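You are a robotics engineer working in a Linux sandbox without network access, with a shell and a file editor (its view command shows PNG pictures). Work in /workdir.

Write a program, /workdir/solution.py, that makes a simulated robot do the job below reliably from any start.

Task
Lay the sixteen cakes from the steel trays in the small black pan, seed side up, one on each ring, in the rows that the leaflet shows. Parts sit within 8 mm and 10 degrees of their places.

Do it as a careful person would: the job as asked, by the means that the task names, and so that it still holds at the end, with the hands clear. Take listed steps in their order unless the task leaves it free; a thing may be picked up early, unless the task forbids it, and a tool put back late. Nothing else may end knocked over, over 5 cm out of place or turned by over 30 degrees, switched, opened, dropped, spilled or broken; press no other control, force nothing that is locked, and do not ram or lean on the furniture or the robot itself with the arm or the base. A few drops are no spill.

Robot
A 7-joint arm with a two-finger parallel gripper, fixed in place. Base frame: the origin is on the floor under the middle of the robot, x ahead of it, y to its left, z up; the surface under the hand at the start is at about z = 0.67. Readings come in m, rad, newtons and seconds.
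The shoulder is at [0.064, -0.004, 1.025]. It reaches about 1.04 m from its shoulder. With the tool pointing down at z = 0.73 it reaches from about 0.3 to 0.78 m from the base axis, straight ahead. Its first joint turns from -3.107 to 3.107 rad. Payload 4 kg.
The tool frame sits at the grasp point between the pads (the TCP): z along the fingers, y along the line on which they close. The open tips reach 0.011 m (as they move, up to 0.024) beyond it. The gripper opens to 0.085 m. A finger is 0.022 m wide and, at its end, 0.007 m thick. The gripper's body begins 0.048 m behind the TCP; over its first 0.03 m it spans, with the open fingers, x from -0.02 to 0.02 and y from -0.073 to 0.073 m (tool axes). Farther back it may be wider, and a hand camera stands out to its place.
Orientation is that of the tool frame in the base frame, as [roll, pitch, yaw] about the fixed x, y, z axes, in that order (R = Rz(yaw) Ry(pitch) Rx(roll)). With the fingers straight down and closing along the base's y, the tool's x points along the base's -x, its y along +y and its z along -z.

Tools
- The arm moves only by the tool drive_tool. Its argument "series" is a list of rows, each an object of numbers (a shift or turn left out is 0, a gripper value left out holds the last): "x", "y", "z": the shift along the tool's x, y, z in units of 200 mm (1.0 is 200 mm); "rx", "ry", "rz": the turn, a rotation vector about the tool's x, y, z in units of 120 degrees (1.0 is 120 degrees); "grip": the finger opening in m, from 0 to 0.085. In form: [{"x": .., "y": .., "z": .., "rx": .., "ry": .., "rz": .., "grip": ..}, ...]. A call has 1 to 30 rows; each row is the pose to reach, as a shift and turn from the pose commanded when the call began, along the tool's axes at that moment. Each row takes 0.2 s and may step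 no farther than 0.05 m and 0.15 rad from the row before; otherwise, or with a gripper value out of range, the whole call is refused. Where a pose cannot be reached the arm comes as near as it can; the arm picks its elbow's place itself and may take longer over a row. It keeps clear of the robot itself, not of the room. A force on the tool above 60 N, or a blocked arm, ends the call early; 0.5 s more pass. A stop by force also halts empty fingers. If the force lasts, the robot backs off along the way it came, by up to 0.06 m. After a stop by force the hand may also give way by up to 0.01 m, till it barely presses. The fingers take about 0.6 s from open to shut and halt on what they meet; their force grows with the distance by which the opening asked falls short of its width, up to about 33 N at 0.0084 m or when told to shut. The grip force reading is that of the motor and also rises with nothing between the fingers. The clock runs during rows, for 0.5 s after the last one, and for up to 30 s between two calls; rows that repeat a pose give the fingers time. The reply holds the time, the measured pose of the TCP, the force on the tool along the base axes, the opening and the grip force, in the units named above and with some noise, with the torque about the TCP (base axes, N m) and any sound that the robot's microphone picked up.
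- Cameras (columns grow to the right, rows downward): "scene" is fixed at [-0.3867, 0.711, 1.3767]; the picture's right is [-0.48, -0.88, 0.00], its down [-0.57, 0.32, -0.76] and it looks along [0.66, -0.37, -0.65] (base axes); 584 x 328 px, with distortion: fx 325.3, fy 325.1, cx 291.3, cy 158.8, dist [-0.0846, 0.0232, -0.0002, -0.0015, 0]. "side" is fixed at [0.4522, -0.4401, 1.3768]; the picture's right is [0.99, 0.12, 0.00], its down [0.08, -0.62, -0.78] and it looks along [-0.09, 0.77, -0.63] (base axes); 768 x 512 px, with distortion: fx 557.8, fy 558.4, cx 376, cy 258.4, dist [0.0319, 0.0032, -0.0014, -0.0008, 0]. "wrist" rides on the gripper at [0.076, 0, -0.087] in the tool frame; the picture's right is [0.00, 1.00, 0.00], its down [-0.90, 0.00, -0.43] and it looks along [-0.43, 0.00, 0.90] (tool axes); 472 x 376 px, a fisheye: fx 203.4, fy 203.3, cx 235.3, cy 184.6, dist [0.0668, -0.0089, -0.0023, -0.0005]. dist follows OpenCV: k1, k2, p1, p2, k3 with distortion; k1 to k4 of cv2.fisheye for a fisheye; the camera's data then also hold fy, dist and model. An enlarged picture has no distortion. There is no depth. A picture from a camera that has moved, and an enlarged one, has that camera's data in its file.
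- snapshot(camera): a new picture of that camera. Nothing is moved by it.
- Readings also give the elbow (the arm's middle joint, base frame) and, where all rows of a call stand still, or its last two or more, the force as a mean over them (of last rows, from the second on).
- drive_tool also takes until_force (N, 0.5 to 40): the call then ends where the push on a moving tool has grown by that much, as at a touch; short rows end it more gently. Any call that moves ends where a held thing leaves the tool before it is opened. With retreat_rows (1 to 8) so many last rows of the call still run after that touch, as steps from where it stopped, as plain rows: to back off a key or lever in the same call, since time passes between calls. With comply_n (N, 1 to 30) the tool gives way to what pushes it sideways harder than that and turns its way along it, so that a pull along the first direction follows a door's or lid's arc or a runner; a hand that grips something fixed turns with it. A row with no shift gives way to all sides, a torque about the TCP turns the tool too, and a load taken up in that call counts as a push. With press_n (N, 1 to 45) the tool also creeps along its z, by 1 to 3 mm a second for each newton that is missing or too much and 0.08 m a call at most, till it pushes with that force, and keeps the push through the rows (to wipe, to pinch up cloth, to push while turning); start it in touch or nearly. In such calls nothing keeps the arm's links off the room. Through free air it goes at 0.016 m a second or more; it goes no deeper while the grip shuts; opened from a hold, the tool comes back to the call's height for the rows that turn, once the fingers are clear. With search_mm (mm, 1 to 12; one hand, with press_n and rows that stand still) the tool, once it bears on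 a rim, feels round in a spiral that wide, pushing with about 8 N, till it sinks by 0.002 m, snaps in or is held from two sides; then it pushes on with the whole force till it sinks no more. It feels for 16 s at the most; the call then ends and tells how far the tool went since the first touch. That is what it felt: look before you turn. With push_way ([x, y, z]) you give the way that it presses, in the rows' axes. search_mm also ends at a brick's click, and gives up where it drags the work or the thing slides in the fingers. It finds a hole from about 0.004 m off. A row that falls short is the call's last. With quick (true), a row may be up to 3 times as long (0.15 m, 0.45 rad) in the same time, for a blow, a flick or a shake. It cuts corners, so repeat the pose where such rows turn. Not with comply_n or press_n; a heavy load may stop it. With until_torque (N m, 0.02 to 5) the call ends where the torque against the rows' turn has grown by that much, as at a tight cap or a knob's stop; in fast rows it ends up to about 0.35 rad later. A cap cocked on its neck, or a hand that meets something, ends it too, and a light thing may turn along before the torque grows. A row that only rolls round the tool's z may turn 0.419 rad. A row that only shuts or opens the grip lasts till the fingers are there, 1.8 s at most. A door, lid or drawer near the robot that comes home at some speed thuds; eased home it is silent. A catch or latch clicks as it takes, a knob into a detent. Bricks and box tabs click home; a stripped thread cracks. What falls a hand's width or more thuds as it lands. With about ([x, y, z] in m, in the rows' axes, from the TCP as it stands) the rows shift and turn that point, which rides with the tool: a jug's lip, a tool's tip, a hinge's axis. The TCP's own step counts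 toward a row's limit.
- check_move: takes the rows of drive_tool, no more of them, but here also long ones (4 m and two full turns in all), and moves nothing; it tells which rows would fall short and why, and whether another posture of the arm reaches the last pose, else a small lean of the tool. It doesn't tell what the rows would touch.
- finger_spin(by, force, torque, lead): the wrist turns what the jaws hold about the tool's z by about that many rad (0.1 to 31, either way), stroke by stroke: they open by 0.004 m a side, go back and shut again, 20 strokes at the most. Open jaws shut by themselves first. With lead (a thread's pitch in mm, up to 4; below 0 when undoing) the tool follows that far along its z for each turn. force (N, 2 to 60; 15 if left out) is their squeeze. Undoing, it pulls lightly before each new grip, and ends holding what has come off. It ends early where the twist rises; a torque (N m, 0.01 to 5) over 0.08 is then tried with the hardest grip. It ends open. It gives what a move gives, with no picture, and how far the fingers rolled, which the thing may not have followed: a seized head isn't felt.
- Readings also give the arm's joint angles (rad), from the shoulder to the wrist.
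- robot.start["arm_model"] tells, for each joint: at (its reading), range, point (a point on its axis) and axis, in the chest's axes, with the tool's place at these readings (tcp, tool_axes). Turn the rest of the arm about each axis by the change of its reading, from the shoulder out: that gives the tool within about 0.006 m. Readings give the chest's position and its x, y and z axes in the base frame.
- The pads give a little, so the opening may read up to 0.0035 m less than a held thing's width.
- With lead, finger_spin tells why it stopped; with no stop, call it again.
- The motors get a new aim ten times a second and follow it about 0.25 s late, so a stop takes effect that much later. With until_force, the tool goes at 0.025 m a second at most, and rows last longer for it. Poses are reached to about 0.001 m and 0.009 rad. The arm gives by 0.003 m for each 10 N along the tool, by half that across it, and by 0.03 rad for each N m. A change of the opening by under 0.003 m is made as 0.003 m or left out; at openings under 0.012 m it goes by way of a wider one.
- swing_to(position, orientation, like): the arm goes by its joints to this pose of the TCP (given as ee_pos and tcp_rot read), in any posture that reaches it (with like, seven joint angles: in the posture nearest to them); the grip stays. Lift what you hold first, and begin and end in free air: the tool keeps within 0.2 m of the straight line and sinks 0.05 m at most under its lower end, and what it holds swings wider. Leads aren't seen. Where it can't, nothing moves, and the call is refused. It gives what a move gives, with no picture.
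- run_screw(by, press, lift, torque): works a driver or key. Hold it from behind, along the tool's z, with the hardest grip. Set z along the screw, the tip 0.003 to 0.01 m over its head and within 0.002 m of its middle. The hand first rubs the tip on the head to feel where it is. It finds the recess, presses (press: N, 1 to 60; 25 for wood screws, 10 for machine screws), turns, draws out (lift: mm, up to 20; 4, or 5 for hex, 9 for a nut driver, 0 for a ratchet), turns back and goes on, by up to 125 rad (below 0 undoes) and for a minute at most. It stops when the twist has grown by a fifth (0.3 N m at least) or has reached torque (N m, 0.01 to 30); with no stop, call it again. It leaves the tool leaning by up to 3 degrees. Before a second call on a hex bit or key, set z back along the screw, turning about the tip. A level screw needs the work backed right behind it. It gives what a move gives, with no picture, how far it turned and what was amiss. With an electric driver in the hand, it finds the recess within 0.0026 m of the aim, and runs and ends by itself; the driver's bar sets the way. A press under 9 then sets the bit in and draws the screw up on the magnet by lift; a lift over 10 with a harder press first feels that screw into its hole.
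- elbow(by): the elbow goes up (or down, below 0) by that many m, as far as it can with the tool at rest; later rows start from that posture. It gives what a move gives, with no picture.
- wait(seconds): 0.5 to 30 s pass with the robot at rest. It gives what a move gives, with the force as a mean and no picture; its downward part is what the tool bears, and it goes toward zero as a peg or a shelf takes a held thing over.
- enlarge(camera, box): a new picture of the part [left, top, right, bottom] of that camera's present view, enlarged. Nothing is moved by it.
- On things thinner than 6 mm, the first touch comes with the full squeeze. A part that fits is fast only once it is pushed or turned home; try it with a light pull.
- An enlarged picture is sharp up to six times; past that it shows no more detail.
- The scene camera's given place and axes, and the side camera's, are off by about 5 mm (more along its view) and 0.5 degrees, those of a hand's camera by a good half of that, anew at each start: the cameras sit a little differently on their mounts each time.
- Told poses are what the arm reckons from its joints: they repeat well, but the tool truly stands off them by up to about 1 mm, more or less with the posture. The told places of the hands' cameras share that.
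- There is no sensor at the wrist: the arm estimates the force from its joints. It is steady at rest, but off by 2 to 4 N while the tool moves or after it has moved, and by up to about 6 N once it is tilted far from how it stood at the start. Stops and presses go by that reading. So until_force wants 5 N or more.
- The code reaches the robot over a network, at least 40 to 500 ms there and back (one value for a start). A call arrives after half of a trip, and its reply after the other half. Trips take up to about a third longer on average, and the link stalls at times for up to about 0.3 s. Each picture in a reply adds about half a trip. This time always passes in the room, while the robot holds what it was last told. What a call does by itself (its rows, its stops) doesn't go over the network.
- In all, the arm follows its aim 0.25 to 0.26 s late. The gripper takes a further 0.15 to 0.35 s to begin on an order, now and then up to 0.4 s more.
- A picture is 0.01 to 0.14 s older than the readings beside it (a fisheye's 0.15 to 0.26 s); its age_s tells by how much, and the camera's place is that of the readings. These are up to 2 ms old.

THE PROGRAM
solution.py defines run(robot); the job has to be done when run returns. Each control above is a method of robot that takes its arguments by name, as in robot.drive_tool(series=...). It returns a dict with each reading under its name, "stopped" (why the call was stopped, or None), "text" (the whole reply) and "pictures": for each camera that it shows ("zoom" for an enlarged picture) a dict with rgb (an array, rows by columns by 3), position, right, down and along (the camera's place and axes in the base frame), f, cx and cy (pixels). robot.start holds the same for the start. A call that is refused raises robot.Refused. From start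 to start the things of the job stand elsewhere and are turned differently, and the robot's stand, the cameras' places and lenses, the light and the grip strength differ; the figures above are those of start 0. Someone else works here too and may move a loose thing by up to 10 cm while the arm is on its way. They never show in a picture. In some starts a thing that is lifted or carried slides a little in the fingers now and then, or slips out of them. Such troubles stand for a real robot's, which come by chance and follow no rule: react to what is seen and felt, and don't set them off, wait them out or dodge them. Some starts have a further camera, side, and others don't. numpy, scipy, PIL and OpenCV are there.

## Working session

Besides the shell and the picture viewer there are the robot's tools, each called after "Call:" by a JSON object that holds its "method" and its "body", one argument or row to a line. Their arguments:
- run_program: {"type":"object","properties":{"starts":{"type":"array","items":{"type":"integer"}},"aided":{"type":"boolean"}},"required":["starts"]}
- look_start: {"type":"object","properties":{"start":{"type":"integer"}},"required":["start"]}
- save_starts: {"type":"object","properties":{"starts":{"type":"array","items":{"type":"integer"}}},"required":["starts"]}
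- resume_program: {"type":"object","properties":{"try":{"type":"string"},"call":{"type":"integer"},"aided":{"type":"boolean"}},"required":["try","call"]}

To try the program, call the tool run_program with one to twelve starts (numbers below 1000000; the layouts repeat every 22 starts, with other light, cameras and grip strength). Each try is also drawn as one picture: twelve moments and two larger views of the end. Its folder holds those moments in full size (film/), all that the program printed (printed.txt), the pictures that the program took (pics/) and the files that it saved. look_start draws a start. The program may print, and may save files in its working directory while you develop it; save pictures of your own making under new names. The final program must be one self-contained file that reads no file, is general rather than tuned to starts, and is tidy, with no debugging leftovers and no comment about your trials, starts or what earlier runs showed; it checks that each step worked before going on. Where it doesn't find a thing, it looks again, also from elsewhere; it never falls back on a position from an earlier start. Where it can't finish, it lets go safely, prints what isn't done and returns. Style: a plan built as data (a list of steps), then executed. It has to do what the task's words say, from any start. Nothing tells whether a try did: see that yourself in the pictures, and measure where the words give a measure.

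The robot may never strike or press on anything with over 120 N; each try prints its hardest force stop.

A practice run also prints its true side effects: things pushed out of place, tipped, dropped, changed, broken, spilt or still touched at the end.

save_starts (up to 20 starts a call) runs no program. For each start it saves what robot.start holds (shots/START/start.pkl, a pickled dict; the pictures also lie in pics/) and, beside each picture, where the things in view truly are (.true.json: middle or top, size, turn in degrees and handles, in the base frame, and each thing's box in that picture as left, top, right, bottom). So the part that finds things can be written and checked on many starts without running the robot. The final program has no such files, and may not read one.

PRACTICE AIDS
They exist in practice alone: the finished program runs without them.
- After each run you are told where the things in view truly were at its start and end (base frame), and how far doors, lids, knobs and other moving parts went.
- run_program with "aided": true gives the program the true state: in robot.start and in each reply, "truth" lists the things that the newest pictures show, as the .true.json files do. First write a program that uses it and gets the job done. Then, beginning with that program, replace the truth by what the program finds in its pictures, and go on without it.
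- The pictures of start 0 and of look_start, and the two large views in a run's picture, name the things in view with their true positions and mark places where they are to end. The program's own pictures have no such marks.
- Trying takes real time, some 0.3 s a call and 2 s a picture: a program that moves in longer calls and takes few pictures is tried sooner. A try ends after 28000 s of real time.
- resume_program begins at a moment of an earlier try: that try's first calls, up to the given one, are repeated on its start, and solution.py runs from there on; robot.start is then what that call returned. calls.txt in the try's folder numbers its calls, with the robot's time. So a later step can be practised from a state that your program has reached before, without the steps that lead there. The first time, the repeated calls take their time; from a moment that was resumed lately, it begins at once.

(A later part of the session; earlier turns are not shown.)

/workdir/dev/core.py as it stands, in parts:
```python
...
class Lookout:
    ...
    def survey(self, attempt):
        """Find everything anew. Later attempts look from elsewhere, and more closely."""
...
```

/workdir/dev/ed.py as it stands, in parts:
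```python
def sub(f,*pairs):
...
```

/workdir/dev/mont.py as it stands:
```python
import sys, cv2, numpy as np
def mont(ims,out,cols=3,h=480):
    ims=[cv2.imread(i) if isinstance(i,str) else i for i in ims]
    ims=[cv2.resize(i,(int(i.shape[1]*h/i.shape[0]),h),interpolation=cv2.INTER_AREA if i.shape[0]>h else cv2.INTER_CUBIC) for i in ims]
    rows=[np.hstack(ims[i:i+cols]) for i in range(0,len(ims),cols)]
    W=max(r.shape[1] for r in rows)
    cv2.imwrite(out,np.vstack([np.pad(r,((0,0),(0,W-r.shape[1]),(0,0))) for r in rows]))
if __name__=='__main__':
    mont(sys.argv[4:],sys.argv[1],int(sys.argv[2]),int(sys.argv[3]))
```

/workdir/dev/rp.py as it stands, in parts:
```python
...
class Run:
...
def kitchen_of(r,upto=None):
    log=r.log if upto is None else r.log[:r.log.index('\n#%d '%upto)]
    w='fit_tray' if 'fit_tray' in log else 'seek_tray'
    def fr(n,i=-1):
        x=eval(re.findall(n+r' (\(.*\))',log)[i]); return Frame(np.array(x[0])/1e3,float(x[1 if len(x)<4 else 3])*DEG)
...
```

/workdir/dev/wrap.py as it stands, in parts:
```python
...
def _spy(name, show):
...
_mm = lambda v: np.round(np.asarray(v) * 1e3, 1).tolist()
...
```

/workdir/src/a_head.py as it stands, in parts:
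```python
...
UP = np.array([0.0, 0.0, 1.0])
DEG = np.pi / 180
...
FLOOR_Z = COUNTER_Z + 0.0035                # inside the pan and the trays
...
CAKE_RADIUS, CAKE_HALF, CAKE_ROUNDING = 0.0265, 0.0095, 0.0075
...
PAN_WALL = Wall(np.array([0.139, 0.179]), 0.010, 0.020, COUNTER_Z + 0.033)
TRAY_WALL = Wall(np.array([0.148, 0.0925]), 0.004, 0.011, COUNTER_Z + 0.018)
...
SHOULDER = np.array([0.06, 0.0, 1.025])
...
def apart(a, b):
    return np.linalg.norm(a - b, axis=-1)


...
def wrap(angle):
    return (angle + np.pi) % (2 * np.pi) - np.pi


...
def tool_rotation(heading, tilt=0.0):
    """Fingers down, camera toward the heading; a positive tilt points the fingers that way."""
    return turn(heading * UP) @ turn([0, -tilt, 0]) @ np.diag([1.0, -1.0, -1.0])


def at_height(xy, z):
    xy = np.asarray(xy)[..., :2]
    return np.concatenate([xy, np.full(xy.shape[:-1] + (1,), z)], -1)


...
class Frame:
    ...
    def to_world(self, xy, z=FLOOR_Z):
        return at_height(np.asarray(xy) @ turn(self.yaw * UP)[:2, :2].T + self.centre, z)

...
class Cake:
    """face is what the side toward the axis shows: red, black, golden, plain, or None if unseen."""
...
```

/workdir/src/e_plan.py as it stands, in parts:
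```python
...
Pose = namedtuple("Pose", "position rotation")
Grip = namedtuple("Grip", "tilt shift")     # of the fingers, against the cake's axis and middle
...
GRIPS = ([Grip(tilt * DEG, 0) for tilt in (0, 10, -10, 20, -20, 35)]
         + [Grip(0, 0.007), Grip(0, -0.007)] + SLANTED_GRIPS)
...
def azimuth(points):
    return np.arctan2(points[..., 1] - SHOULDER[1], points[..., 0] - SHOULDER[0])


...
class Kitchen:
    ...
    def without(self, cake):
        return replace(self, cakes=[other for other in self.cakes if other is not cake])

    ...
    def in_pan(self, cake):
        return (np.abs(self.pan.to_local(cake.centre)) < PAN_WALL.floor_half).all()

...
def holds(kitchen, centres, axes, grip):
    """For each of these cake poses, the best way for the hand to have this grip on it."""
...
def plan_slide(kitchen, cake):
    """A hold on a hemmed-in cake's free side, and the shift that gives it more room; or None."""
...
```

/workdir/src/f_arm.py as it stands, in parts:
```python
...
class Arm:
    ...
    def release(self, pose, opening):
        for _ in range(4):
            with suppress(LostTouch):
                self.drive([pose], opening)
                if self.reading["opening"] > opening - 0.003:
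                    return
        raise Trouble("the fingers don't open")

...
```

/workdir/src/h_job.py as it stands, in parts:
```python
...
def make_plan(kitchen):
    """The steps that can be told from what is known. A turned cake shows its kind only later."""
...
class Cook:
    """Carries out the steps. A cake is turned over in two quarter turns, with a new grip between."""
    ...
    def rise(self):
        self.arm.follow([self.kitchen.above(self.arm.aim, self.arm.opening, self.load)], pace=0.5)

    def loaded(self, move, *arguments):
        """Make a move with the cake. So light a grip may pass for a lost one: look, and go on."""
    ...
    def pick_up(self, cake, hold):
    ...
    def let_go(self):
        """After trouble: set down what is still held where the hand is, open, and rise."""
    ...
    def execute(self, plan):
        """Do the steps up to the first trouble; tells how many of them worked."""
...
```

```bash
cd /workdir && cat src/f_arm.py src/g_look.py src/h_job.py
```

```text
# ---------------------------------------------------------------- moving the arm

def step_between(a, b):
    """The shift and the turn from one pose to another, along the first one's axes."""
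    return ((b.position - a.position) @ a.rotation,
            Rotation.from_matrix(a.rotation.T @ b.rotation).as_rotvec())


def between(a, b, share):
    shift, twist = step_between(a, b)
    return Pose(a.position + share * a.rotation @ shift, a.rotation @ turn(share * twist))


class Arm:
    """Drives the tool and makes sure that it arrives. pose is measured, aim is commanded."""

    def __init__(self, robot):
        self.robot = robot
        self.opening, self.holds = GRIP_WIDE, GRIP_HOLDS
        self.note(robot.start)

    def note(self, reply):
        self.reading = reply
        self.pose = self.aim = Pose(np.array(reply["ee_pos"], float),
                                    Rotation.from_euler("xyz", reply["tcp_rot"]).as_matrix())

    @property
    def closed(self):
        return self.opening < 2 * CAKE_RADIUS

    @property
    def feels_cake(self):
        return self.closed and self.reading["grasp_force"] > 0.45

    @property
    def wound_up(self):
        joints = self.reading["joint angles"]
        return abs(joints[2]) > 1.5 or abs(joints[4]) > 2.5 or joints[5] < 0 or abs(joints[6]) > 3

    def command(self, control, **arguments):
        try:
            self.note(control(**arguments))
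        except self.robot.Refused as refusal:
            raise Trouble(f"a move was refused: {refusal}") from refusal
        stop = self.reading["stopped"]
        if stop:
            raise (LostTouch if "left the tool" in stop else Trouble)(f"a move was {stop}")

    def drive(self, poses, opening=None, **options):
        grip = {} if opening is None else {"grip": opening}
        self.opening = opening or self.opening
        for k in range(0, len(poses), 30):
            part = poses[k:k + 30]
            rows = [np.append(shift / 0.2, twist / (120 * DEG)).tolist()
                    for shift, twist in (step_between(self.aim, pose) for pose in part)]
            self.command(self.robot.drive_tool, **options, series=[
                dict(zip(("x", "y", "z", "rx", "ry", "rz"), row), **grip) for row in rows])
            shift, twist = map(np.linalg.norm, step_between(self.pose, part[-1]))
            if shift > 0.006 or twist > 0.04:
                raise Trouble(f"the hand fell short by {shift:.3f} m and {twist:.2f} rad")
            self.aim = between(part[-1], self.pose, 0.5)

    def follow(self, path, pace=1.0, opening=None, **options):
        """Go through the poses, easing in and out, and come to rest."""
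        path = [self.aim] + path
        spans = [max(np.linalg.norm(shift) / 0.044, np.linalg.norm(twist) / 0.125, 1e-6) / pace
                 for shift, twist in map(step_between, path, path[1:])]
        count = np.arange(int(sum(spans)) + 3)
        speeds = np.minimum(np.minimum(count, count[::-1]) + 1, 3)
        times = np.interp(np.cumsum(speeds) / speeds.sum() * sum(spans),
                          np.cumsum([0] + spans), np.arange(len(path)))
        poses = [between(path[int(t)], path[int(t) + 1], t % 1) for t in times[:-1]]
        self.drive(poses + path[-1:] * 2, opening, **options)

    def lower(self, pose):
        """Go straight there, slowly, and stop at a touch."""
        self.follow([pose], pace=0.3, until_force=8)

    def grip(self, narrower=0.0):
        """Close lightly, and make sure during a very slow first lift that the jaws are at rest.

        On a soft thing they may hunt to and fro, which would drop it. Then they open and try a
        slightly different width.
        """
        pose, opening = self.aim, self.opening
        for _ in range(12):
            with suppress(LostTouch):
                self.drive([pose], self.holds[0] - narrower)
                self.drive([Pose(pose.position + 0.00015 * k * UP, pose.rotation) for k in range(12)])
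                if -0.002 < self.reading["opening"] - self.opening < 0.00085:
                    return
            self.holds = self.holds[1:] + self.holds[:1]
            self.release(pose, opening)
        raise Trouble("the fingers don't come to rest on the cake")

    def release(self, pose, opening):
        for _ in range(4):
            with suppress(LostTouch):
                self.drive([pose], opening)
                if self.reading["opening"] > opening - 0.003:
                    return
        raise Trouble("the fingers don't open")

    def raise_elbow(self):
        if abs(self.reading["joint angles"][2]) > 0.6:
            with suppress(Trouble):
                self.command(self.robot.elbow, by=0.3)

    def swing_up(self, heading):
        """Rise over everything, then take the plain posture that looks down toward the heading."""
        position, rotation = self.pose
        reach = min(apart(position[:2], SHOULDER[:2]), 0.55)
        over = at_height(SHOULDER + reach * level(azimuth(position)), 1.05)
        with suppress(Trouble):
            self.follow([Pose(at_height(position, max(position[2], 0.78)), rotation),
                         Pose(over, rotation)], opening=GRIP_WIDE)
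        if self.pose.position[2] < 0.98:
            raise Trouble("the hand can't rise")
        position = at_height(SHOULDER + 0.42 * level(heading), 1.08)
        rotation = tool_rotation(heading, 20 * DEG)
        self.command(self.robot.swing_to, position=position.tolist(),
                     orientation=Rotation.from_matrix(rotation).as_euler("xyz").tolist(),
                     like=posture(position[None], rotation[None])[0][0].tolist())


# ---------------------------------------------------------------- looking round

class Lookout:
    """Takes the hand camera round the counter and keeps what is known of the kitchen fresh."""

    SWIVELS = (0, 40 * DEG, -40 * DEG)

    def __init__(self, arm, kitchen):
        self.arm, self.kitchen = arm, kitchen
        self.mount, self.cast = np.zeros(6), None
        self.wide = None        # the last view that wasn't enlarged

    def picture(self, around=None, reach=0.0):
        """A view from where the hand is; an enlarged one of a place in the last wide one."""
        if around is None:
            picture = self.arm.robot.snapshot(camera="wrist")["pictures"]["wrist"]
            view = self.wide = View(picture, self.mount, self.cast)
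        else:
            half = min(reach / self.wide.pixel_size(around), 120)
            middle = np.clip(self.wide.project(around), half,
                             np.array(self.wide.valid.shape[::-1]) - half - 1)
            box = np.append(middle - half, middle + half).astype(int).tolist()
            picture = self.arm.robot.enlarge(camera="wrist", box=box)["pictures"]["zoom"]
            view = View(picture, self.mount, self.cast)
        view.hide_hand(*self.arm.pose, self.arm.reading["opening"])
        return view

    def look_at(self, target, distance, heading, tilt=20 * DEG):
        pose = viewpoint(self.kitchen, target, distance, heading, tilt)
        self.arm.raise_elbow()
        self.arm.follow(route(self.kitchen, self.arm.aim, pose, GRIP_WIDE, None), opening=GRIP_WIDE)
        return self.picture()

    def survey(self, attempt):
        """Find everything anew. Later attempts look from elsewhere, and more closely."""
        swivels = np.roll(self.SWIVELS, -attempt)
        if self.kitchen.pan is None or self.arm.wound_up:
            self.search_pan()
        self.read_leaflet()
        if self.cast is None:
            self.calibrate()
        views = self.find_pan(swivels) + self.find_tray(1, swivels) + self.find_tray(-1, swivels)
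        self.find_cakes(views, attempt)

    def search_pan(self):
        ahead = azimuth(self.arm.pose.position)
        for swivel in (0, 0.7, -0.7, -1.4, 1.4):
            self.arm.swing_up(np.clip(ahead + swivel, -2.9, 2.9))
            view = self.picture()
            pan, likeness = seek_pan([view], view.origin, 0.5)
            if likeness > 0.4:
                self.kitchen.pan = pan
                return
        raise Trouble("the pan isn't to be seen")

    def read_leaflet(self):
        pan = self.kitchen.pan
        for aside, distance in ((0.05, 0.47), (-0.07, 0.52), (0.15, 0.55)):
            view = self.look_at(pan.to_world((0.29, aside)), distance, pan.yaw, 40 * DEG)
            reading = read_rows(view, pan)
            if reading:
                self.kitchen.leaflet, self.kitchen.rows = reading
                return
        self.kitchen.pan = None
        raise Trouble("the leaflet can't be read")

    def calibrate(self):
        """Measure the camera's mount and colour cast on the pan's printed paper."""
        pan = self.kitchen.pan
        views = [self.look_at(pan.to_world((0, aside)), distance, pan.yaw + swivel * DEG, tilt * DEG)
                 for aside, distance, swivel, tilt in
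                 ((0, 0.33, 0, 20), (0, 0.26, 75, 0), (0, 0.2, 0, 0), (0, 0.26, -75, 0),
                  (0, 0.24, -60, 35))]
        pan = seek_pan(views[:1], pan.centre, 0.12)[0]
        mount = fit_mount(views, pan)
        if mount is None:
            self.kitchen.pan = None
            raise Trouble("the views of the pan don't agree")
        self.kitchen.pan, self.mount, self.cast = pan, mount, views[0].cast

    def find_pan(self, swivels):
        pan = self.kitchen.pan
        for swivel in swivels:
            view = self.look_at(pan.to_world((-0.03, 0)), 0.34, pan.yaw + swivel, 15 * DEG)
            rough, likeness = seek_pan([view], pan.centre, 0.14)
            if likeness > 0.3:
                centred, pan = apart(rough.centre, pan.centre) < 0.03, rough
                self.kitchen.pan = fit_pan([view], pan)
                if self.kitchen.pan and centred:
                    quarters = pan.to_world(list(product((-0.066, 0.066), (-0.084, 0.084))))
                    return [view] + [self.picture(place, 0.115) for place in quarters]
                self.kitchen.pan = pan
        self.kitchen.pan = None
        raise Trouble("the pan isn't where it was")

    def find_tray(self, side, swivels):
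        pan = self.kitchen.pan
        guess = self.kitchen.trays.get(side, Frame(pan.to_world((0.04, side * 0.36))[:2], pan.yaw))
        for swivel, distance in zip(swivels, (0.35, 0.42, 0.47)):
            view = self.look_at(guess.to_world((0, 0)), distance, guess.yaw + swivel)
            tray = seek_tray(view, pan, side)
            if tray:
                halves = [self.picture(tray.to_world((x, 0)), 0.115) for x in (-0.07, 0.07)]
                self.kitchen.trays[side] = fit_tray(halves, tray)
                return [view] + halves
        raise Trouble("a tray isn't to be seen")

    def find_cakes(self, views, attempt):
        """Take lone flat cakes from the overviews; look round any others from three sides."""
        kitchen = self.kitchen
        card = leaflet_shape(list(product((0, LEAFLET_LENGTH),
                                          (-LEAFLET_HALF_WIDTH, LEAFLET_HALF_WIDTH))))
        card = stood_at([np.append(kitchen.leaflet.centre, kitchen.leaflet.yaw)], card)[0]
        for view in views:
            view.hide(wire_points(card, 6), 2)
        fits = resting_cakes(views, [UP])
        likely = replace(kitchen, cakes=[cake for cake, match in fits.items() if match > 0.35])
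        for cake in likely.cakes:
            cake.face = read_best_face(views, cake)
        cakes = lone = [cake for cake in likely.cakes if fits[cake] > 0.42 and cake.face
                        and likely.without(cake).distance(cake.centre) > CAKE_RADIUS + 0.002][:CAKES]
        if len(lone) < CAKES:
            evident = [cake for cake, match in fits.items() if match > 0.45]
            fits.update(resting_cakes([view.without(evident) for view in views],
                                      level(np.arange(0, 180, 20) * DEG)))
        doubtful = sorted((cake for cake in fits if cake not in lone), key=fits.get, reverse=True)
        count = 2 * (CAKES - len(lone)) + 3 + 3 * attempt
        for suspect in doubtful[:count] + lone[::-1][:2 + 4 * attempt]:
            explained = any(apart(suspect.centre[:2], cake.centre[:2]) < 0.022 for cake in cakes)
            if len(cakes) < CAKES and (suspect in cakes or not explained):
                cakes = self.examine(suspect.centre, cakes)
        for cake, old in product(cakes, kitchen.cakes):
            if (cake.face is None and apart(cake.centre, old.centre) < 0.02
                    and abs(cake.axis @ old.axis) > 0.9):
                cake.axis, cake.face = cake.axis * np.sign(cake.axis @ old.axis), old.face
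        kitchen.cakes = cakes

    def examine(self, place, cakes):
        """The cakes, with those about this place measured from three sides."""
        views = []
        for side in (120, 0, -120):
            with suppress(Trouble):
                self.look_at(place, 0.31, azimuth(place) + side * DEG, 40 * DEG)
                views.append(self.picture(place, 0.09))
        if len(views) < 2:
            return cakes
        others = [cake for cake in cakes if apart(cake.centre[:2], place[:2]) > 0.048]
        found = cakes_near(views, place, others)
        for cake in found:
            if cake.axis[2] < 0.2:
                facing = max((unit(view.origin - cake.centre) @ cake.axis for view in views), key=abs)
                cake.axis = cake.axis * np.sign(facing)
            cake.face = read_best_face(views, cake)
        return others + found


# ---------------------------------------------------------------- the job

Step = namedtuple("Step", "action cake ring", defaults=[None])


def make_plan(kitchen):
    """The steps that can be told from what is known. A turned cake shows its kind only later."""
    def order(cake):
        return -round(cake.centre[2], 3), apart(cake.centre[:2], kitchen.pan.centre)

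    loose = sorted((cake for cake in kitchen.cakes if not kitchen.in_place(cake)), key=order)
    places = {cake: cake.centre for cake in kitchen.cakes}
    laying, turning = [], []
    for cake in loose:
        if not any(np.isfinite(holds(kitchen.without(cake), cake.centre[None], cake.axis[None],
                                     grip)[0].cost) for grip in GRIPS):
            for other in kitchen.cakes:
                if other in places and other not in loose and apart(other.centre, cake.centre) < 0.07:
                    laying.append(Step("set_down_flat", other))
                    del places[other]
        del places[cake]
        free = [k for k, ring in enumerate(kitchen.rings) if kitchen.rows[k // 4] == cake.face
                and all(apart(ring, place) > 2 * CAKE_RADIUS + 0.002 for place in places.values())]
        if cake.flat and free:
            # The middle of a row is filled first, so that no cake is carried over laid ones.
            aside = kitchen.pan.to_local(cake.centre)[1]
            aside = aside if kitchen.in_pan(cake) else np.clip(aside, -0.06, 0.06)
            ring = free[np.abs(RING_GRID[free, 1] - aside).argmin()]
            laying.append(Step("lay_on_ring", cake, ring))
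            places[cake] = kitchen.rings[ring]
        elif not cake.flat or kitchen.in_pan(cake):
            laying.append(Step("set_down_flat", cake))
        elif cake.face == "plain":
            turning += [Step("stand_on_edge", cake), Step("set_down_flat", cake)]
    return laying + turning


class Cook:
    """Carries out the steps. A cake is turned over in two quarter turns, with a new grip between."""

    def __init__(self, robot):
        self.arm, self.kitchen = Arm(robot), Kitchen()
        self.lookout = Lookout(self.arm, self.kitchen)
        self.load = None        # the cake in the hand, in the tool frame

    def lay_on_ring(self, step):
        others = self.kitchen.without(step.cake)
        self.carry(step.cake, ring_goals(others, step.ring), GRIPS, step.ring)

    def stand_on_edge(self, step):
        others = self.kitchen.without(step.cake)
        self.carry(step.cake, edge_goals(others, step.cake.centre), SLANTED_GRIPS)

    def set_down_flat(self, step):
        """On a tray; a cake that stands on its edge goes onto its plain face if there is a way."""
        cake = step.cake
        goals = flat_goals(self.kitchen.without(cake), cake.centre)
        if abs(cake.axis[2]) < 0.4:
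            if cake.face == "plain":
                cake.axis, cake.face = -cake.axis, None
            with suppress(NoWay):
                return self.carry(cake, goals, GRIPS)
            cake.axis, cake.face = -cake.axis, None
        return self.carry(cake, goals, GRIPS)

    def carry(self, cake, goals, grips, ring=None):
        others = self.kitchen.without(cake)
        move = plan_move(others, cake.centre, cake.axis, goals, grips)
        if move is None and cake.flat and others.distance(cake.centre) < CAKE_RADIUS + 0.012:
            self.slide_free(cake)
            move = plan_move(others, cake.centre, cake.axis, goals, grips)
        if move is None:
            raise NoWay("there is no room for the fingers")
        pick, place = move
        pick = self.pick_up(cake, pick)
        try:
            self.put_down(cake, place, ring)
        except Trouble:
            if self.load:
                self.put_down(cake, pick)
            raise

    def slide_free(self, cake):
        """Pinch a cake by its free side and slide it out of its corner."""
        slide = plan_slide(self.kitchen.without(cake), cake)
        if slide is None:
            raise NoWay("the cake is hemmed in")
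        hold, shift = slide
        self.reach(cake, hold)
        pinched_at = max(abs(hold.offset[0]) - PAD_HALF, 0)
        self.arm.grip(narrower=pinched_at ** 2 / CAKE_RADIUS)
        with suppress(LostTouch):
            self.arm.lower(Pose(self.arm.aim.position + shift, self.arm.aim.rotation))
        cake.centre = at_height(self.arm.aim.position + hold.rotation @ hold.offset, cake.centre[2])
        self.arm.release(self.arm.aim, GRIP_NARROW)
        self.rise()
        self.sight(cake, 0.012)

    def hover(self, pose, opening=None):
        """Go to the lowest safe place over a pose."""
        wide = opening or self.arm.opening
        end = self.kitchen.above(pose, wide, self.load)
        self.arm.raise_elbow()
        self.arm.follow(route(self.kitchen, self.arm.aim, end, wide, self.load),
                        0.8 if self.load else 1.0, opening)

    def rise(self):
        self.arm.follow([self.kitchen.above(self.arm.aim, self.arm.opening, self.load)], pace=0.5)

    def loaded(self, move, *arguments):
        """Make a move with the cake. So light a grip may pass for a lost one: look, and go on."""
        for _ in range(6):
            try:
                move(*arguments)
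                return
            except LostTouch:
                self.see_load()
        raise Trouble("the cake sits too loosely in the fingers")

    def see_load(self):
        """Measure how the cake sits in the fingers; gives the view and the cake as it hangs."""
        view = self.lookout.picture()
        position, rotation = self.arm.pose
        held = Cake(position + rotation @ self.load.centre, rotation @ self.load.axis)
        held, match = fit_held(view, held, rotation, self.arm.reading["opening"])
        if match < (0.1 if self.arm.feels_cake else 0.3):
            self.load = None
            raise Trouble("there is no cake between the fingers")
        self.load = Cake((held.centre - position) @ rotation, held.axis @ rotation)
        return view.without([held]), held

    def sight(self, cake, tolerance):
        """Measure the cake anew from close by; it has to be about where it is thought to be."""
        view = self.lookout.picture()
        centre, axis, match = fit_resting([view], cake.centre, cake.axis, 0.6 * tolerance)
        if match < 0.22 or apart(centre, cake.centre) > tolerance:
            raise Trouble("a cake isn't seen where it should be")
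        cake.centre, cake.axis = centre, axis
        return view

    def check_free(self, view, place):
        """No cake that isn't known may lie about the place."""
        view = view.without(self.kitchen.cakes)
        for other in likely_places(view, place, 0.076):
            if apart(other, place) < 0.072 and fit_resting([view], other)[2] > 0.48:
                raise Trouble("a cake has got into the way")

    def reach(self, cake, hold):
        """Bring the open fingers round the cake where it is now seen; gives the hold as made."""
        self.hover(hold.pose, hold.opening)
        self.check_free(self.sight(cake, 0.006), cake.centre)
        swivel = np.arctan2(np.cross(hold.axis, cake.axis)[2], hold.axis[:2] @ cake.axis[:2] + 0.05)
        hold = hold._replace(centre=cake.centre, axis=cake.axis,
                             rotation=turn(swivel * UP) @ hold.rotation)
        self.arm.lower(hold.pose)
        return hold

    def pick_up(self, cake, hold):
        hold = self.reach(cake, hold)
        position, rotation = self.arm.pose
        self.arm.grip()
        self.load = Cake((cake.centre - position) @ rotation * (1, 0, 1), cake.axis @ rotation)
        self.kitchen.cakes.remove(cake)
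        self.loaded(self.rise)
        if not self.arm.feels_cake:
            self.see_load()
        return hold

    def put_down(self, cake, hold, ring=None):
        self.loaded(self.hover, Pose(hold.centre - hold.rotation @ self.load.centre, hold.rotation))
        (view, held), goal = self.see_load(), hold.centre
        if ring is not None:
            pan = fit_pan([view.without(self.kitchen.cakes)], self.kitchen.pan)
            if pan is None or apart(pan.to_world(RING_GRID[ring], goal[2]), goal) > 0.004:
                raise Trouble("the pan isn't seen where it should be")
            goal = pan.to_world(RING_GRID[ring], goal[2])
        self.check_free(view, goal)
        position, rotation = self.arm.pose
        position = position + goal - held.centre
        tips = (hand_points(self.arm.opening) @ rotation[2]).min()
        position[2] = max(position[2] + 0.0005, FLOOR_Z - tips)
        self.loaded(self.arm.lower, Pose(position, rotation))
        self.load, cake.centre, cake.axis = None, goal, hold.axis
        self.kitchen.cakes.append(cake)
        self.arm.release(self.arm.aim, hold.opening)
        self.rise()
        self.sight(cake, 0.008 if cake.flat else 0.025)     # on its edge it may roll a little

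    def let_go(self):
        """After trouble: set down what is still held where the hand is, open, and rise."""
        if self.load:
            position, rotation = self.arm.pose
            lowest = rotation[2] @ self.load.centre - cake_extent(rotation[2] @ self.load.axis)
            with suppress(Trouble):
                self.loaded(self.arm.lower, Pose(at_height(position, FLOOR_Z + 0.001 - lowest), rotation))
        self.load = None
        with suppress(Trouble):
            if self.arm.closed:
                self.arm.release(self.arm.aim, GRIP_NARROW)
        with suppress(Trouble):
            self.rise()

    def execute(self, plan):
        """Do the steps up to the first trouble; tells how many of them worked."""
        done = 0
        for step in plan:
            try:
                getattr(self, step.action)(step)
                done += 1
            except NoWay as reason:
                print(f"{step.action} is put off: {reason}")
            except Trouble as trouble:
                print(f"{step.action} failed: {trouble}")
                self.let_go()
                break
        return done


def run(robot):
    cook = Cook(robot)
    kitchen = cook.kitchen
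    laid = fruitless = 0
    for _ in range(MOST_ROUNDS):
        try:
            cook.lookout.survey(fruitless)
            laid = sum(map(kitchen.in_place, kitchen.cakes))
            plan = make_plan(kitchen)
        except Trouble as trouble:
            print(f"looking round failed: {trouble}")
            plan = []
        if laid == CAKES:
            print("Done: all sixteen cakes lie on their rings, seed side up.")
            return
        fruitless = 0 if cook.execute(plan) else fruitless + 1
        if fruitless > MOST_FRUITLESS_ROUNDS:
            break
    cook.let_go()
    print(f"Not done: {CAKES - laid} rings were last seen without their cake.")
```

```bash
cd /workdir && cat dev/build.sh dev/wrap.py dev/x6.py dev/rp.py dev/ck.py dev/t11.py dev/ed.py dev/lg.sh
```

```text
#!/bin/sh
# build.sh [dev]
cd /workdir && cat src/*.py > dev/core.py && cp dev/core.py solution.py
[ "$1" = dev ] && cat dev/wrap.py >> solution.py
[ -n "$2" ] && cat $2 >> solution.py
python3 -c "import solution" && wc -l solution.py


# ======== development recorder
import pickle as _pk, sys as _sys, time as _time, traceback as _tb, builtins as _bi
_run = run
_LOG = []; _REC = []
def _log(*a): _LOG.append(' '.join(str(x) for x in a))
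def print(*a): _log('PRINT', *a); _OUT.append(f'#{len(_REC)} ' + ' '.join(map(str, a))[:95])
_OUT = []; _CAP = 800; _DEPTH = []
class _Rec:
    def __init__(s, r): s._r = r; s.start = r.start; s.Refused = r.Refused
    def __getattr__(s, n):
        f = getattr(s._r, n)
        def g(**k):
            if len(_REC) > _CAP: raise RuntimeError('cap')
            try: rep = f(**k)
            except s.Refused as e:
                _REC.append(dict(name=n, args=k, refused=str(e))); _log('#%d' % len(_REC), n, 'REFUSED', e); raise
            d = {a: b for a, b in rep.items() if a != 'pictures'}; d['pictures'] = {c: dict(p) for c, p in (rep.get('pictures') or {}).items()}
            _REC.append(dict(name=n, args=k, reply=d))
            if 'ee_pos' in rep: _log('#%d' % len(_REC), n, len(k.get('series', ())), 't', rep['clock'], rep['ee_pos'], 'F', rep['ft_force'], 'o', rep['opening'], 'gf', rep['grasp_force'], 'q', np.round(rep['joint angles'], 2).tolist(), rep['stopped'] or '', rep.get('sound', ''))
            else: _log('#%d' % len(_REC), n)
            return rep
        return g
def _spy(name, show):
    f = globals()[name]
    def g(*a, **k):
        t = _time.process_time(); _DEPTH.append(name)
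        try: r = f(*a, **k)
        finally: _DEPTH.pop()
        if not _DEPTH: _log('   ', name, show(r, *a), '%.1fs' % (_time.process_time() - t))
        return r
    globals()[name] = g
_mm = lambda v: np.round(np.asarray(v) * 1e3, 1).tolist()
_spy('fit_resting', lambda r, v, near, *a: (_mm(r[0]), 'moved', _mm(r[0] - near), np.round(r[1], 2).tolist(), 'match %.2f' % r[2]))
_spy('fit_held', lambda r, v, c, R, o: (_mm((r[0].centre - c.centre) @ R), '%.1f deg' % (angle_between(r[0].axis, c.axis) / DEG), '%.2f' % r[1]))
_spy('fit_pan', lambda r, v, p: r and (_mm(r.centre), 'moved', _mm(r.centre - p.centre), '%.2f' % (r.yaw / DEG)))
_spy('seek_pan', lambda r, *a: (_mm(r[0].centre), '%.1f' % (r[0].yaw / DEG), '%.2f' % r[1]))
_spy('seek_tray', lambda r, *a: r and (_mm(r.centre), '%.1f' % (r.yaw / DEG)))
_spy('fit_tray', lambda r, v, t: (_mm(r.centre), '%.1f' % (r.yaw / DEG), _mm(r.centre - t.centre)))
_spy('read_rows', lambda r, *a: r and (_mm(r[0].centre), '%.1f' % (r[0].yaw / DEG), r[1]))
_spy('fit_mount', lambda r, *a: r is not None and (_mm(r[:3]), np.round(r[3:] / DEG, 2).tolist()))
_spy('face_marks', lambda r, v, c, a: r and (np.round(r, 4).tolist(), 'px %.2f' % (v.pixel_size(c) * 1e3)))
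_spy('cakes_near', lambda r, *a: [(_mm(c.centre), np.round(c.axis, 2).tolist()) for c in r])
_spy('plan_move', lambda r, *a: r and [('%.1f' % h.cost, _mm(h.centre), 'tilt %.0f' % (np.arcsin(h.rotation[2, 0]) / DEG), 'rel %.0f' % (wrap(np.arctan2(h.rotation[1, 0], h.rotation[0, 0]) - azimuth(h.centre)) / DEG), h.opening) for h in r])
_spy('make_plan', lambda r, k: (len(k.cakes), [(s.action, s.cake.face, s.ring) for s in r]))
_spy('resting_cakes', lambda r, *a: ' '.join('%d,%d:%.2f' % (*(c.centre[:2] * 1e3), m) for c, m in r.items() if m > .27))
def run(robot):
    _LOG.clear(); _REC.clear(); _OUT.clear(); t = _time.process_time()
    try: _run(_Rec(robot))
    except Exception: _log(_tb.format_exc()); _OUT.append(_tb.format_exc()[-300:])
    st = {a: b for a, b in robot.start.items() if a != 'pictures'}
    _pk.dump(dict(start=st, calls=_REC), open('rec.pkl', 'wb'))
    open('log.txt', 'w').write('\n'.join(_LOG) + '\n')
    _bi.print('\n'.join(_OUT)[-1200:], '| calls', len(_REC), 'cpu %.0f' % (_time.process_time() - t))

def _mess(cook, rnd, kinds):
    k = cook.kitchen; arm = cook.arm; used = []
    for kind in kinds:
        side = rnd.choice([1, -1])
        loose = [c for c in k.cakes if not k.in_pan(c) and all(apart(c.centre[:2], u[:2]) > 0.085 for u in used)]
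        if not loose: break
        cake = loose[rnd.integers(len(loose))]
        for _ in range(50):
            side = rnd.choice([1, -1]); rest = k.without(cake).cakes
            if kind == 'pan': at = k.pan.to_world((rnd.uniform(-.12, .12), side * (0.189 + rnd.uniform(-.028, .028))))
            elif kind == 'tray': at = k.trays[side].to_world((rnd.uniform(-.12, .12), -side * (0.098 + rnd.uniform(-.022, .022))))
            elif kind == 'cake': at = rest[rnd.integers(len(rest))].centre + level(rnd.uniform(0, 7)) * rnd.uniform(0, 0.045)
            else: s = k.free_spots(0); at = s[rnd.integers(len(s))]
            if all(apart(at[:2], u[:2]) > 0.09 for u in used): break
        grip = Grip(48 * DEG, 0) if kind == 'edge' else GRIPS[0]
        hold = holds(k.without(cake), cake.centre[None], UP[None], grip)[0]
        if not np.isfinite(hold.cost): continue
        try:
            cook.pick_up(cake, hold); R = tool_rotation(azimuth(at), 20 * DEG * (apart(at[:2], SHOULDER[:2]) > 0.68))
            if kind == 'edge':
                g = edge_goals(k, at); hs = holds(k, g[0], g[1], grip); h = min(hs, key=lambda h: h.cost + 30 * apart(h.centre, at)); R = h.rotation; at = h.centre
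            cook.loaded(cook.hover, Pose(at - R @ cook.load.centre, R))
            arm.release(arm.aim, 0.066); used.append(at); cook.load = None
            k.cakes.append(Cake(at_height(at, 0.715), UP))
            cook.rise()
        except Trouble as t: print('mess', t); cook.let_go()


_real = _run
def _run(robot):
    cook = Cook(robot); k = cook.kitchen; lk = cook.lookout; lk.survey(0)
    cook.execute([s for s in make_plan(k) if s.action == 'lay_on_ring'][:9])
    rnd = np.random.default_rng(int(abs(k.pan.centre[0]) * 1e5))
    _mess(cook, rnd, ['cake', 'pan', 'tray', rnd.choice(['cake', 'edge', 'pan'])])
    robot.start = cook.arm.reading; print('mess made'); _real(robot)
"""replay helpers: python3 dev/rp.py RUN n1 n2 ... -> v/a.png"""
import sys,pickle,re,glob; sys.path.insert(0,'/workdir/dev')
from core import *
import core
from mont import mont
np.set_printoptions(suppress=True,linewidth=200,precision=3)
class Run:
    def __init__(s,name):
        s.dir=glob.glob(f'/workdir/runs/{name}')[0]; d=pickle.load(open(s.dir+'/rec.pkl','rb')); s.calls=[None]+d['calls']; s.start=d['start']; s.log=open(s.dir+'/log.txt').read()
        m=re.findall(r'fit_mount (\(.*\))',s.log); m=eval(m[-1]) if m else ([0]*3,[0]*3); s.mount=np.r_[np.array(m[0])/1e3,np.array(m[1])*DEG]
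        s.pics=[n for n,c in enumerate(s.calls) if c and c.get('reply',{}).get('pictures')]
        s.cast=None; s.cast=s.view(s.pics[2]).cast
    def reading(s,n):
        while 'ee_pos' not in s.calls[n].get('reply',{}): n-=1
        return s.calls[n]['reply']
    def pose(s,n):
        r=s.reading(n); return Pose(np.array(r['ee_pos']),Rotation.from_euler('xyz',r['tcp_rot']).as_matrix())
    def view(s,n):
        v=View(list(s.calls[n]['reply']['pictures'].values())[0],s.mount,s.cast); v.hide_hand(*s.pose(n),s.reading(n)['opening']); return v
    def truth(s,n): return s.calls[n]['reply'].get('truth') or []
    def draw(s,n,cakes=(),k=2):
        v=s.view(n); im=cv2.resize(v.picture['rgb'][...,::-1].copy(),None,fx=k,fy=k,interpolation=cv2.INTER_CUBIC)
        for c,a in cakes:
            for p in v.project(outline(v,np.array(c)[None],unit(np.array(a,float))[None])[0][0]): cv2.circle(im,tuple(np.round((p+.5)*k-.5).astype(int).tolist()),1,(255,0,255),-1)
        cv2.putText(im,str(n),(8,34),0,1.1,(0,255,0),2); return im
    def fits(s,n):
        t=re.search(r'^#%d .*\n((?:[^#].*\n)*)'%n,s.log,re.M).group(1)
        return [(np.array(eval(x)[0])/1e3,eval(x)[3]) for x in re.findall(r'fit_resting (\(.*\))',t)]
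if __name__=='__main__':
    r=Run(sys.argv[1]); ns=list(map(int,sys.argv[2:])); mont([r.draw(n,r.fits(n)) for n in ns],'/workdir/v/a.png',3 if len(ns)!=4 else 2,400 if len(ns)>4 or len(ns)==3 else 520)
def kitchen_of(r,upto=None):
    log=r.log if upto is None else r.log[:r.log.index('\n#%d '%upto)]
    w='fit_tray' if 'fit_tray' in log else 'seek_tray'
    def fr(n,i=-1):
        x=eval(re.findall(n+r' (\(.*\))',log)[i]); return Frame(np.array(x[0])/1e3,float(x[1 if len(x)<4 else 3])*DEG)
    return Kitchen(pan=fr('fit_pan'),trays={1:fr(w,-2),-1:fr(w)},leaflet=fr('read_rows'),rows=['red','black','golden','golden'])
"""end check of aided runs: true cakes vs rings (pan fitted while empty)"""
from rp import *
from sv import alltruth
import os
for pat in sys.argv[1:]:
  for d in sorted(glob.glob('/workdir/runs/'+pat)):
    r=Run(os.path.basename(d)); T=alltruth(r,r.pics[::-1][:11]); F=[eval(x) for x in re.findall(r'fit_pan (\(.*\))',r.log)]
    rings=Frame(np.array(F[0][0])/1e3,float(F[0][3])*DEG).to_world(RING_GRID,.683); E=[];K=set();bad=[]
    for t in T:
        e=apart(rings,np.array(t['centre'])); k=e.argmin(); E.append(e.min()*1e3); K.add(k)
        if t['tilt']>3 or not t['name'].startswith(['red','black','golden','golden'][k//4]): bad.append(t)
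    fz=max(np.linalg.norm(c['reply']['ft_force']) for c in r.calls[1:] if 'ft_force' in c.get('reply',{}))
    snd=[(n,l) for n,c in enumerate(r.calls) if c for l in re.findall(r'(?i)(?:sound|heard|thud)[^\n]{0,40}',c.get('reply',{}).get('text',''))]
    grips=sum(c['name']=='drive_tool' and c['args']['series'][-1].get('grip',1)<.0525 for c in r.calls[1:])
    print(os.path.basename(d),len(T),len(K),'max %.1f'%max(E),'bad',bad,'pan moved %.1f'%apart(np.array(F[0][0]),np.array(F[-1][0])),'F %.0f'%fz,'grips',grips,'surveys',r.log.count('make_plan'),'exams',r.log.count('cakes_near'),snd[:3])
from t9 import *
def fit(views,tray,lines,sig,sc):
    points = np.concatenate([at_height(rectangle(TRAY_WALL.floor_half + out), z).reshape(-1, 3) for out, z, _ in lines])
    weights = np.repeat([weight for *_, weight in lines], len(points) // len(lines))
    edges = [np.tanh(ndimage.gaussian_gradient_magnitude(view.light, sig) / sc) for view in views]
    start = np.append(tray.centre, tray.yaw)
    def score(changes, _):
        edge, seen = np.moveaxis([view.sample(stood_at(start + changes, points), layer) for view, layer in zip(views, edges)], 1, 0)
        return ((edge - 0.5) * seen).sum(0) / np.maximum(seen.sum(0), 1) @ weights
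    x, y, yaw = start + search(score, np.array([0.005, 0.005, 0.015]), 500)[0]
    return Frame(np.array([x, y]), yaw)
F=FLOOR_Z;R=.687
var=[([(-.008,F,-.7),(0,F,1),(.004,R,1),(.009,R,1),(.015,R,-1)],1,.04),
([(-.007,F,-1),(-.004,F,-1),(0,F,1),(.002,.68,1),(.004,R,1),(.0065,R,1),(.009,R,1),(.013,R,-1),(.016,R,-1)],1,.04),
([(-.004,F,-1),(0,F,1),(.002,.68,1),(.004,R,1),(.009,R,1),(.013,R,-1)],1,.025),
([(0,F,1),(.002,.68,1),(.004,R,1),(.0065,R,1),(.009,R,1)],1,.025)]
E=[]
for d in D:
    V=views(d); E.append([[*d['ref'].to_local(f.centre)*1e3,(f.yaw-d['ref'].yaw)/DEG+(1 if d['side']>0 else -.2)] for v in var for f in [fit(V[1:],d['fit'],*v)]])
E=np.array(E)
for i in range(len(var)): print(np.percentile(E[:,i],[0,5,50,95,100],axis=0).T.round(1).tolist())
def sub(f,*pairs):
    p=f'/workdir/src/{f}.py'; s=open(p).read()
    for a,b in zip(pairs[::2],pairs[1::2]):
        if isinstance(a,tuple):
            i=s.index(a[0]); j=s.index(a[1],i) if a[1] else len(s); s=s[:i]+b+s[j:]
        else:
            assert s.count(a)==1,(f,s.count(a),a); s=s.replace(a,b)
    open(p,'w').write(s)
#!/bin/sh
# lg.sh RUN from to
awk -v a=$2 -v b=$3 '/^#/{n=substr($1,2)+0} n>=a&&n<=b' /workdir/runs/$1/log.txt | sed 's/drive_tool/dt/; s/, /,/g; s/ 0.0s$//' | cut -c1-${4:-210}
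```

```bash
cd /workdir/dev && cat > t12.py <<'E'
from rp import *
import time
for name in ['018_start30','017_start19','017_start2']:
    r=Run(name); k=kitchen_of(r)
    print(name)
    for nm,dish,wall in [('pan',k.pan,PAN_WALL),('L',k.trays[1],TRAY_WALL),('R',k.trays[-1],TRAY_WALL)]:
        for sx,sy in product((1,-1),(1,-1)):
            c=Cake(dish.to_world((wall.floor_half-CAKE_RADIUS+(.001 if nm=='pan' else 0))*(sx,sy),FLOOR_Z+CAKE_HALF),UP)
            t=time.time()
            direct=min(holds(k,c.centre[None],UP[None],g)[0].cost for g in GRIPS)
            s=plan_slide(k,c)
            print(' ',nm,sx,sy,'r %.3f'%apart(c.centre[:2],SHOULDER[:2]),'direct %.1f'%direct, s and ('%.1f'%s[0].cost,(s[0].offset*1e3).round(1),'tilt %.0f'%(np.arcsin(s[0].rotation[2,0])/DEG),s[0].opening,(s[1]*1e3).round()), '%.1fs'%(time.time()-t))
E
python3 - <<'E'
import sys; sys.path.insert(0,'/workdir/dev')
from ed import sub
sub('e_plan','''for tilt in (0, 20) for side in (1, -1)]''','''for tilt in (0, 20, 35, 48) for side in (1, -1)]''')
E
./build.sh && python3 t12.py
```

```text
1539 solution.py
018_start30
  pan 1 1 r 0.639 direct inf ('3.4', array([-22.6,   0. ,  16.1]), 'tilt 20', 0.066, array([ -0., -25.,   0.])) 0.8s
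  pan 1 -1 r 0.674 direct inf ('4.2', array([19. ,  0. , 13.9]), 'tilt 0', 0.066, array([-25.,   0.,   0.])) 0.7s
  pan -1 1 r 0.415 direct inf ('5.0', array([-19. ,   0. ,  13.9]), 'tilt 0', 0.066, array([25.,  0.,  0.])) 0.7s
  pan -1 -1 r 0.467 direct inf ('2.9', array([-22.6,   0. ,  16.1]), 'tilt 20', 0.066, array([ 0., 25.,  0.])) 0.8s
  L 1 1 r 0.701 direct inf ('2.5', array([19. ,  0. , 13.9]), 'tilt 0', 0.066, array([ -0., -25.,   0.])) 0.6s
  L 1 -1 r 0.645 direct inf ('2.5', array([19. ,  0. , 13.9]), 'tilt 0', 0.066, array([-25.,   0.,   0.])) 0.7s
  L -1 1 r 0.505 direct inf ('2.7', array([-19. ,   0. ,  13.9]), 'tilt 0', 0.066, array([25.,  0.,  0.])) 0.8s
  L -1 -1 r 0.424 direct inf ('2.8', array([-19. ,   0. ,  13.9]), 'tilt 0', 0.066, array([ 0., 25.,  0.])) 0.7s
  R 1 1 r 0.764 direct inf ('4.5', array([-24.7,   0. ,  16.1]), 'tilt 48', 0.066, array([ -0., -25.,   0.])) 0.3s
  R 1 -1 r 0.843 direct inf ('4.8', array([-24.7,   0. ,  16.1]), 'tilt 48', 0.066, array([-25.,   0.,   0.])) 0.2s
  R -1 1 r 0.575 direct inf ('1.8', array([-19. ,   0. ,  13.9]), 'tilt 0', 0.066, array([25.,  0.,  0.])) 0.8s
  R -1 -1 r 0.677 direct inf ('2.2', array([-19. ,   0. ,  13.9]), 'tilt 0', 0.066, array([ 0., 25.,  0.])) 0.6s
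017_start19
  pan 1 1 r 0.634 direct inf ('4.2', array([19. ,  0. , 13.9]), 'tilt 0', 0.066, array([-25.,   0.,   0.])) 0.8s
  pan 1 -1 r 0.589 direct inf ('2.8', array([-22.6,   0. ,  16.1]), 'tilt 20', 0.066, array([ 0., 25.,  0.])) 0.8s
  pan -1 1 r 0.433 direct inf ('3.2', array([-22.6,   0. ,  16.1]), 'tilt 20', 0.066, array([ -0., -25.,   0.])) 0.8s
  pan -1 -1 r 0.364 direct inf ('6.1', array([-19. ,   0. ,  13.9]), 'tilt 0', 0.066, array([25.,  0.,  0.])) 0.5s
  L 1 1 r 0.767 direct inf ('5.1', array([-24.7,   0. ,  16.1]), 'tilt 48', 0.066, array([-25.,   0.,   0.])) 0.3s
  L 1 -1 r 0.690 direct inf ('3.5', array([19. ,  0. , 13.9]), 'tilt 0', 0.066, array([ 0., 25.,  0.])) 0.7s
  L -1 1 r 0.602 direct inf ('2.9', array([-22.6,   0. ,  16.1]), 'tilt 20', 0.066, array([ -0., -25.,   0.])) 0.7s
  L -1 -1 r 0.500 direct inf ('3.2', array([-19. ,   0. ,  13.9]), 'tilt 0', 0.066, array([25.,  0.,  0.])) 0.8s
  R 1 1 r 0.763 direct inf ('4.5', array([-24.7,   0. ,  16.1]), 'tilt 48', 0.066, array([-25.,   0.,   0.])) 0.3s
  R 1 -1 r 0.801 direct inf ('4.5', array([-24.7,   0. ,  16.1]), 'tilt 48', 0.066, array([ 0., 25.,  0.])) 0.2s
  R -1 1 r 0.528 direct inf ('2.4', array([-19. ,   0. ,  13.9]), 'tilt 0', 0.066, array([ -0., -25.,   0.])) 0.8s
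  R -1 -1 r 0.582 direct inf ('2.6', array([-19. ,   0. ,  13.9]), 'tilt 0', 0.066, array([25.,  0.,  0.])) 0.8s
017_start2
  pan 1 1 r 0.659 direct inf ('4.2', array([19. ,  0. , 13.9]), 'tilt 0', 0.066, array([ -0., -25.,   0.])) 0.7s
  pan 1 -1 r 0.649 direct inf ('4.3', array([19. ,  0. , 13.9]), 'tilt 0', 0.066, array([-25.,   0.,   0.])) 0.7s
  pan -1 1 r 0.444 direct inf ('3.6', array([-22.6,   0. ,  16.1]), 'tilt 20', 0.066, array([25.,  0.,  0.])) 0.8s
  pan -1 -1 r 0.429 direct inf ('4.9', array([-19. ,   0. ,  13.9]), 'tilt 0', 0.066, array([ 0., 25.,  0.])) 0.7s
  L 1 1 r 0.787 direct inf ('4.6', array([-24.7,   0. ,  16.1]), 'tilt 48', 0.066, array([ -0., -25.,   0.])) 0.3s
  L 1 -1 r 0.723 direct inf ('4.8', array([19. ,  0. , 13.9]), 'tilt 0', 0.066, array([-25.,   0.,   0.])) 0.5s
  L -1 1 r 0.598 direct inf ('2.6', array([-22.6,   0. ,  16.1]), 'tilt 20', 0.066, array([25.,  0.,  0.])) 0.8s
  L -1 -1 r 0.512 direct inf ('3.0', array([-19. ,   0. ,  13.9]), 'tilt 0', 0.066, array([ 0., 25.,  0.])) 0.8s
  R 1 1 r 0.705 direct inf ('2.4', array([19. ,  0. , 13.9]), 'tilt 0', 0.066, array([ -0., -25.,   0.])) 0.6s
  R 1 -1 r 0.774 direct inf ('4.8', array([-24.7,   0. ,  16.1]), 'tilt 48', 0.066, array([-25.,   0.,   0.])) 0.3s
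  R -1 1 r 0.501 direct inf ('1.8', array([-19. ,   0. ,  13.9]), 'tilt 0', 0.066, array([25.,  0.,  0.])) 0.8s
  R -1 -1 r 0.594 direct inf ('2.2', array([-19. ,   0. ,  13.9]), 'tilt 0', 0.066, array([ 0., 25.,  0.])) 0.7s
```

```bash
cd /workdir/dev && cat > x7.py <<'E'

def _mess(cook, rnd, kinds):
    k = cook.kitchen; arm = cook.arm; used = []
    for kind in kinds:
        loose = [c for c in k.cakes if not k.in_pan(c) and all(apart(c.centre[:2], u[:2]) > 0.085 for u in used)]
        if not loose: break
        cake = loose[rnd.integers(len(loose))]
        for _ in range(80):
            dish, wall = (k.pan, PAN_WALL) if kind == 'pan' else (k.trays[rnd.choice([1, -1])], TRAY_WALL)
            at = dish.to_world((wall.floor_half - CAKE_RADIUS - 0.001) * rnd.choice([1, -1], 2))
            if all(apart(at[:2], c.centre[:2]) > 0.056 for c in k.without(cake).cakes): break
        else: continue
        far = apart(at[:2], SHOULDER[:2])
        grip = Grip((0 if far < .68 else 20 if far < .75 else 40) * DEG, 0)
        hold = holds(k.without(cake), cake.centre[None], UP[None], grip)[0]
        if not np.isfinite(hold.cost): continue
        try:
            cook.pick_up(cake, hold); R = tool_rotation(azimuth(at), grip.tilt)
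            cook.loaded(cook.hover, Pose(at - R @ cook.load.centre, R))
            cook.loaded(arm.lower, Pose(at_height(at, wall.top + 0.012) - R @ cook.load.centre, R))
            arm.release(arm.aim, 0.066); used.append(at); cook.load = None
            k.cakes.append(Cake(at_height(at, 0.69), UP))
            cook.rise()
        except Trouble as t: print('mess', t); cook.let_go()


_real = _run
def _run(robot):
    cook = Cook(robot); k = cook.kitchen; lk = cook.lookout; lk.survey(0)
    cook.execute([s for s in make_plan(k) if s.action == 'lay_on_ring'][:9])
    rnd = np.random.default_rng(int(abs(k.pan.centre[0]) * 1e5))
    _mess(cook, rnd, ['tray', 'tray', 'pan', 'tray', 'tray'])
    robot.start = cook.arm.reading; print('mess made'); _real(robot)
E
python3 - <<'E'
s=open('/workdir/dev/wrap.py').read()
if 'plan_slide' not in s:
    s=s.replace("_spy('make_plan'","_spy('plan_slide', lambda r, k, c: (_mm(c.centre), r and ('%.1f' % r[0].cost, _mm(r[0].offset), 'tilt %.0f' % (np.arcsin(r[0].rotation[2, 0]) / DEG), _mm(r[1]))))\n_spy('make_plan'")
    open('/workdir/dev/wrap.py','w').write(s)
E
./build.sh dev dev/x7.py
```

```text
1628 solution.py
```

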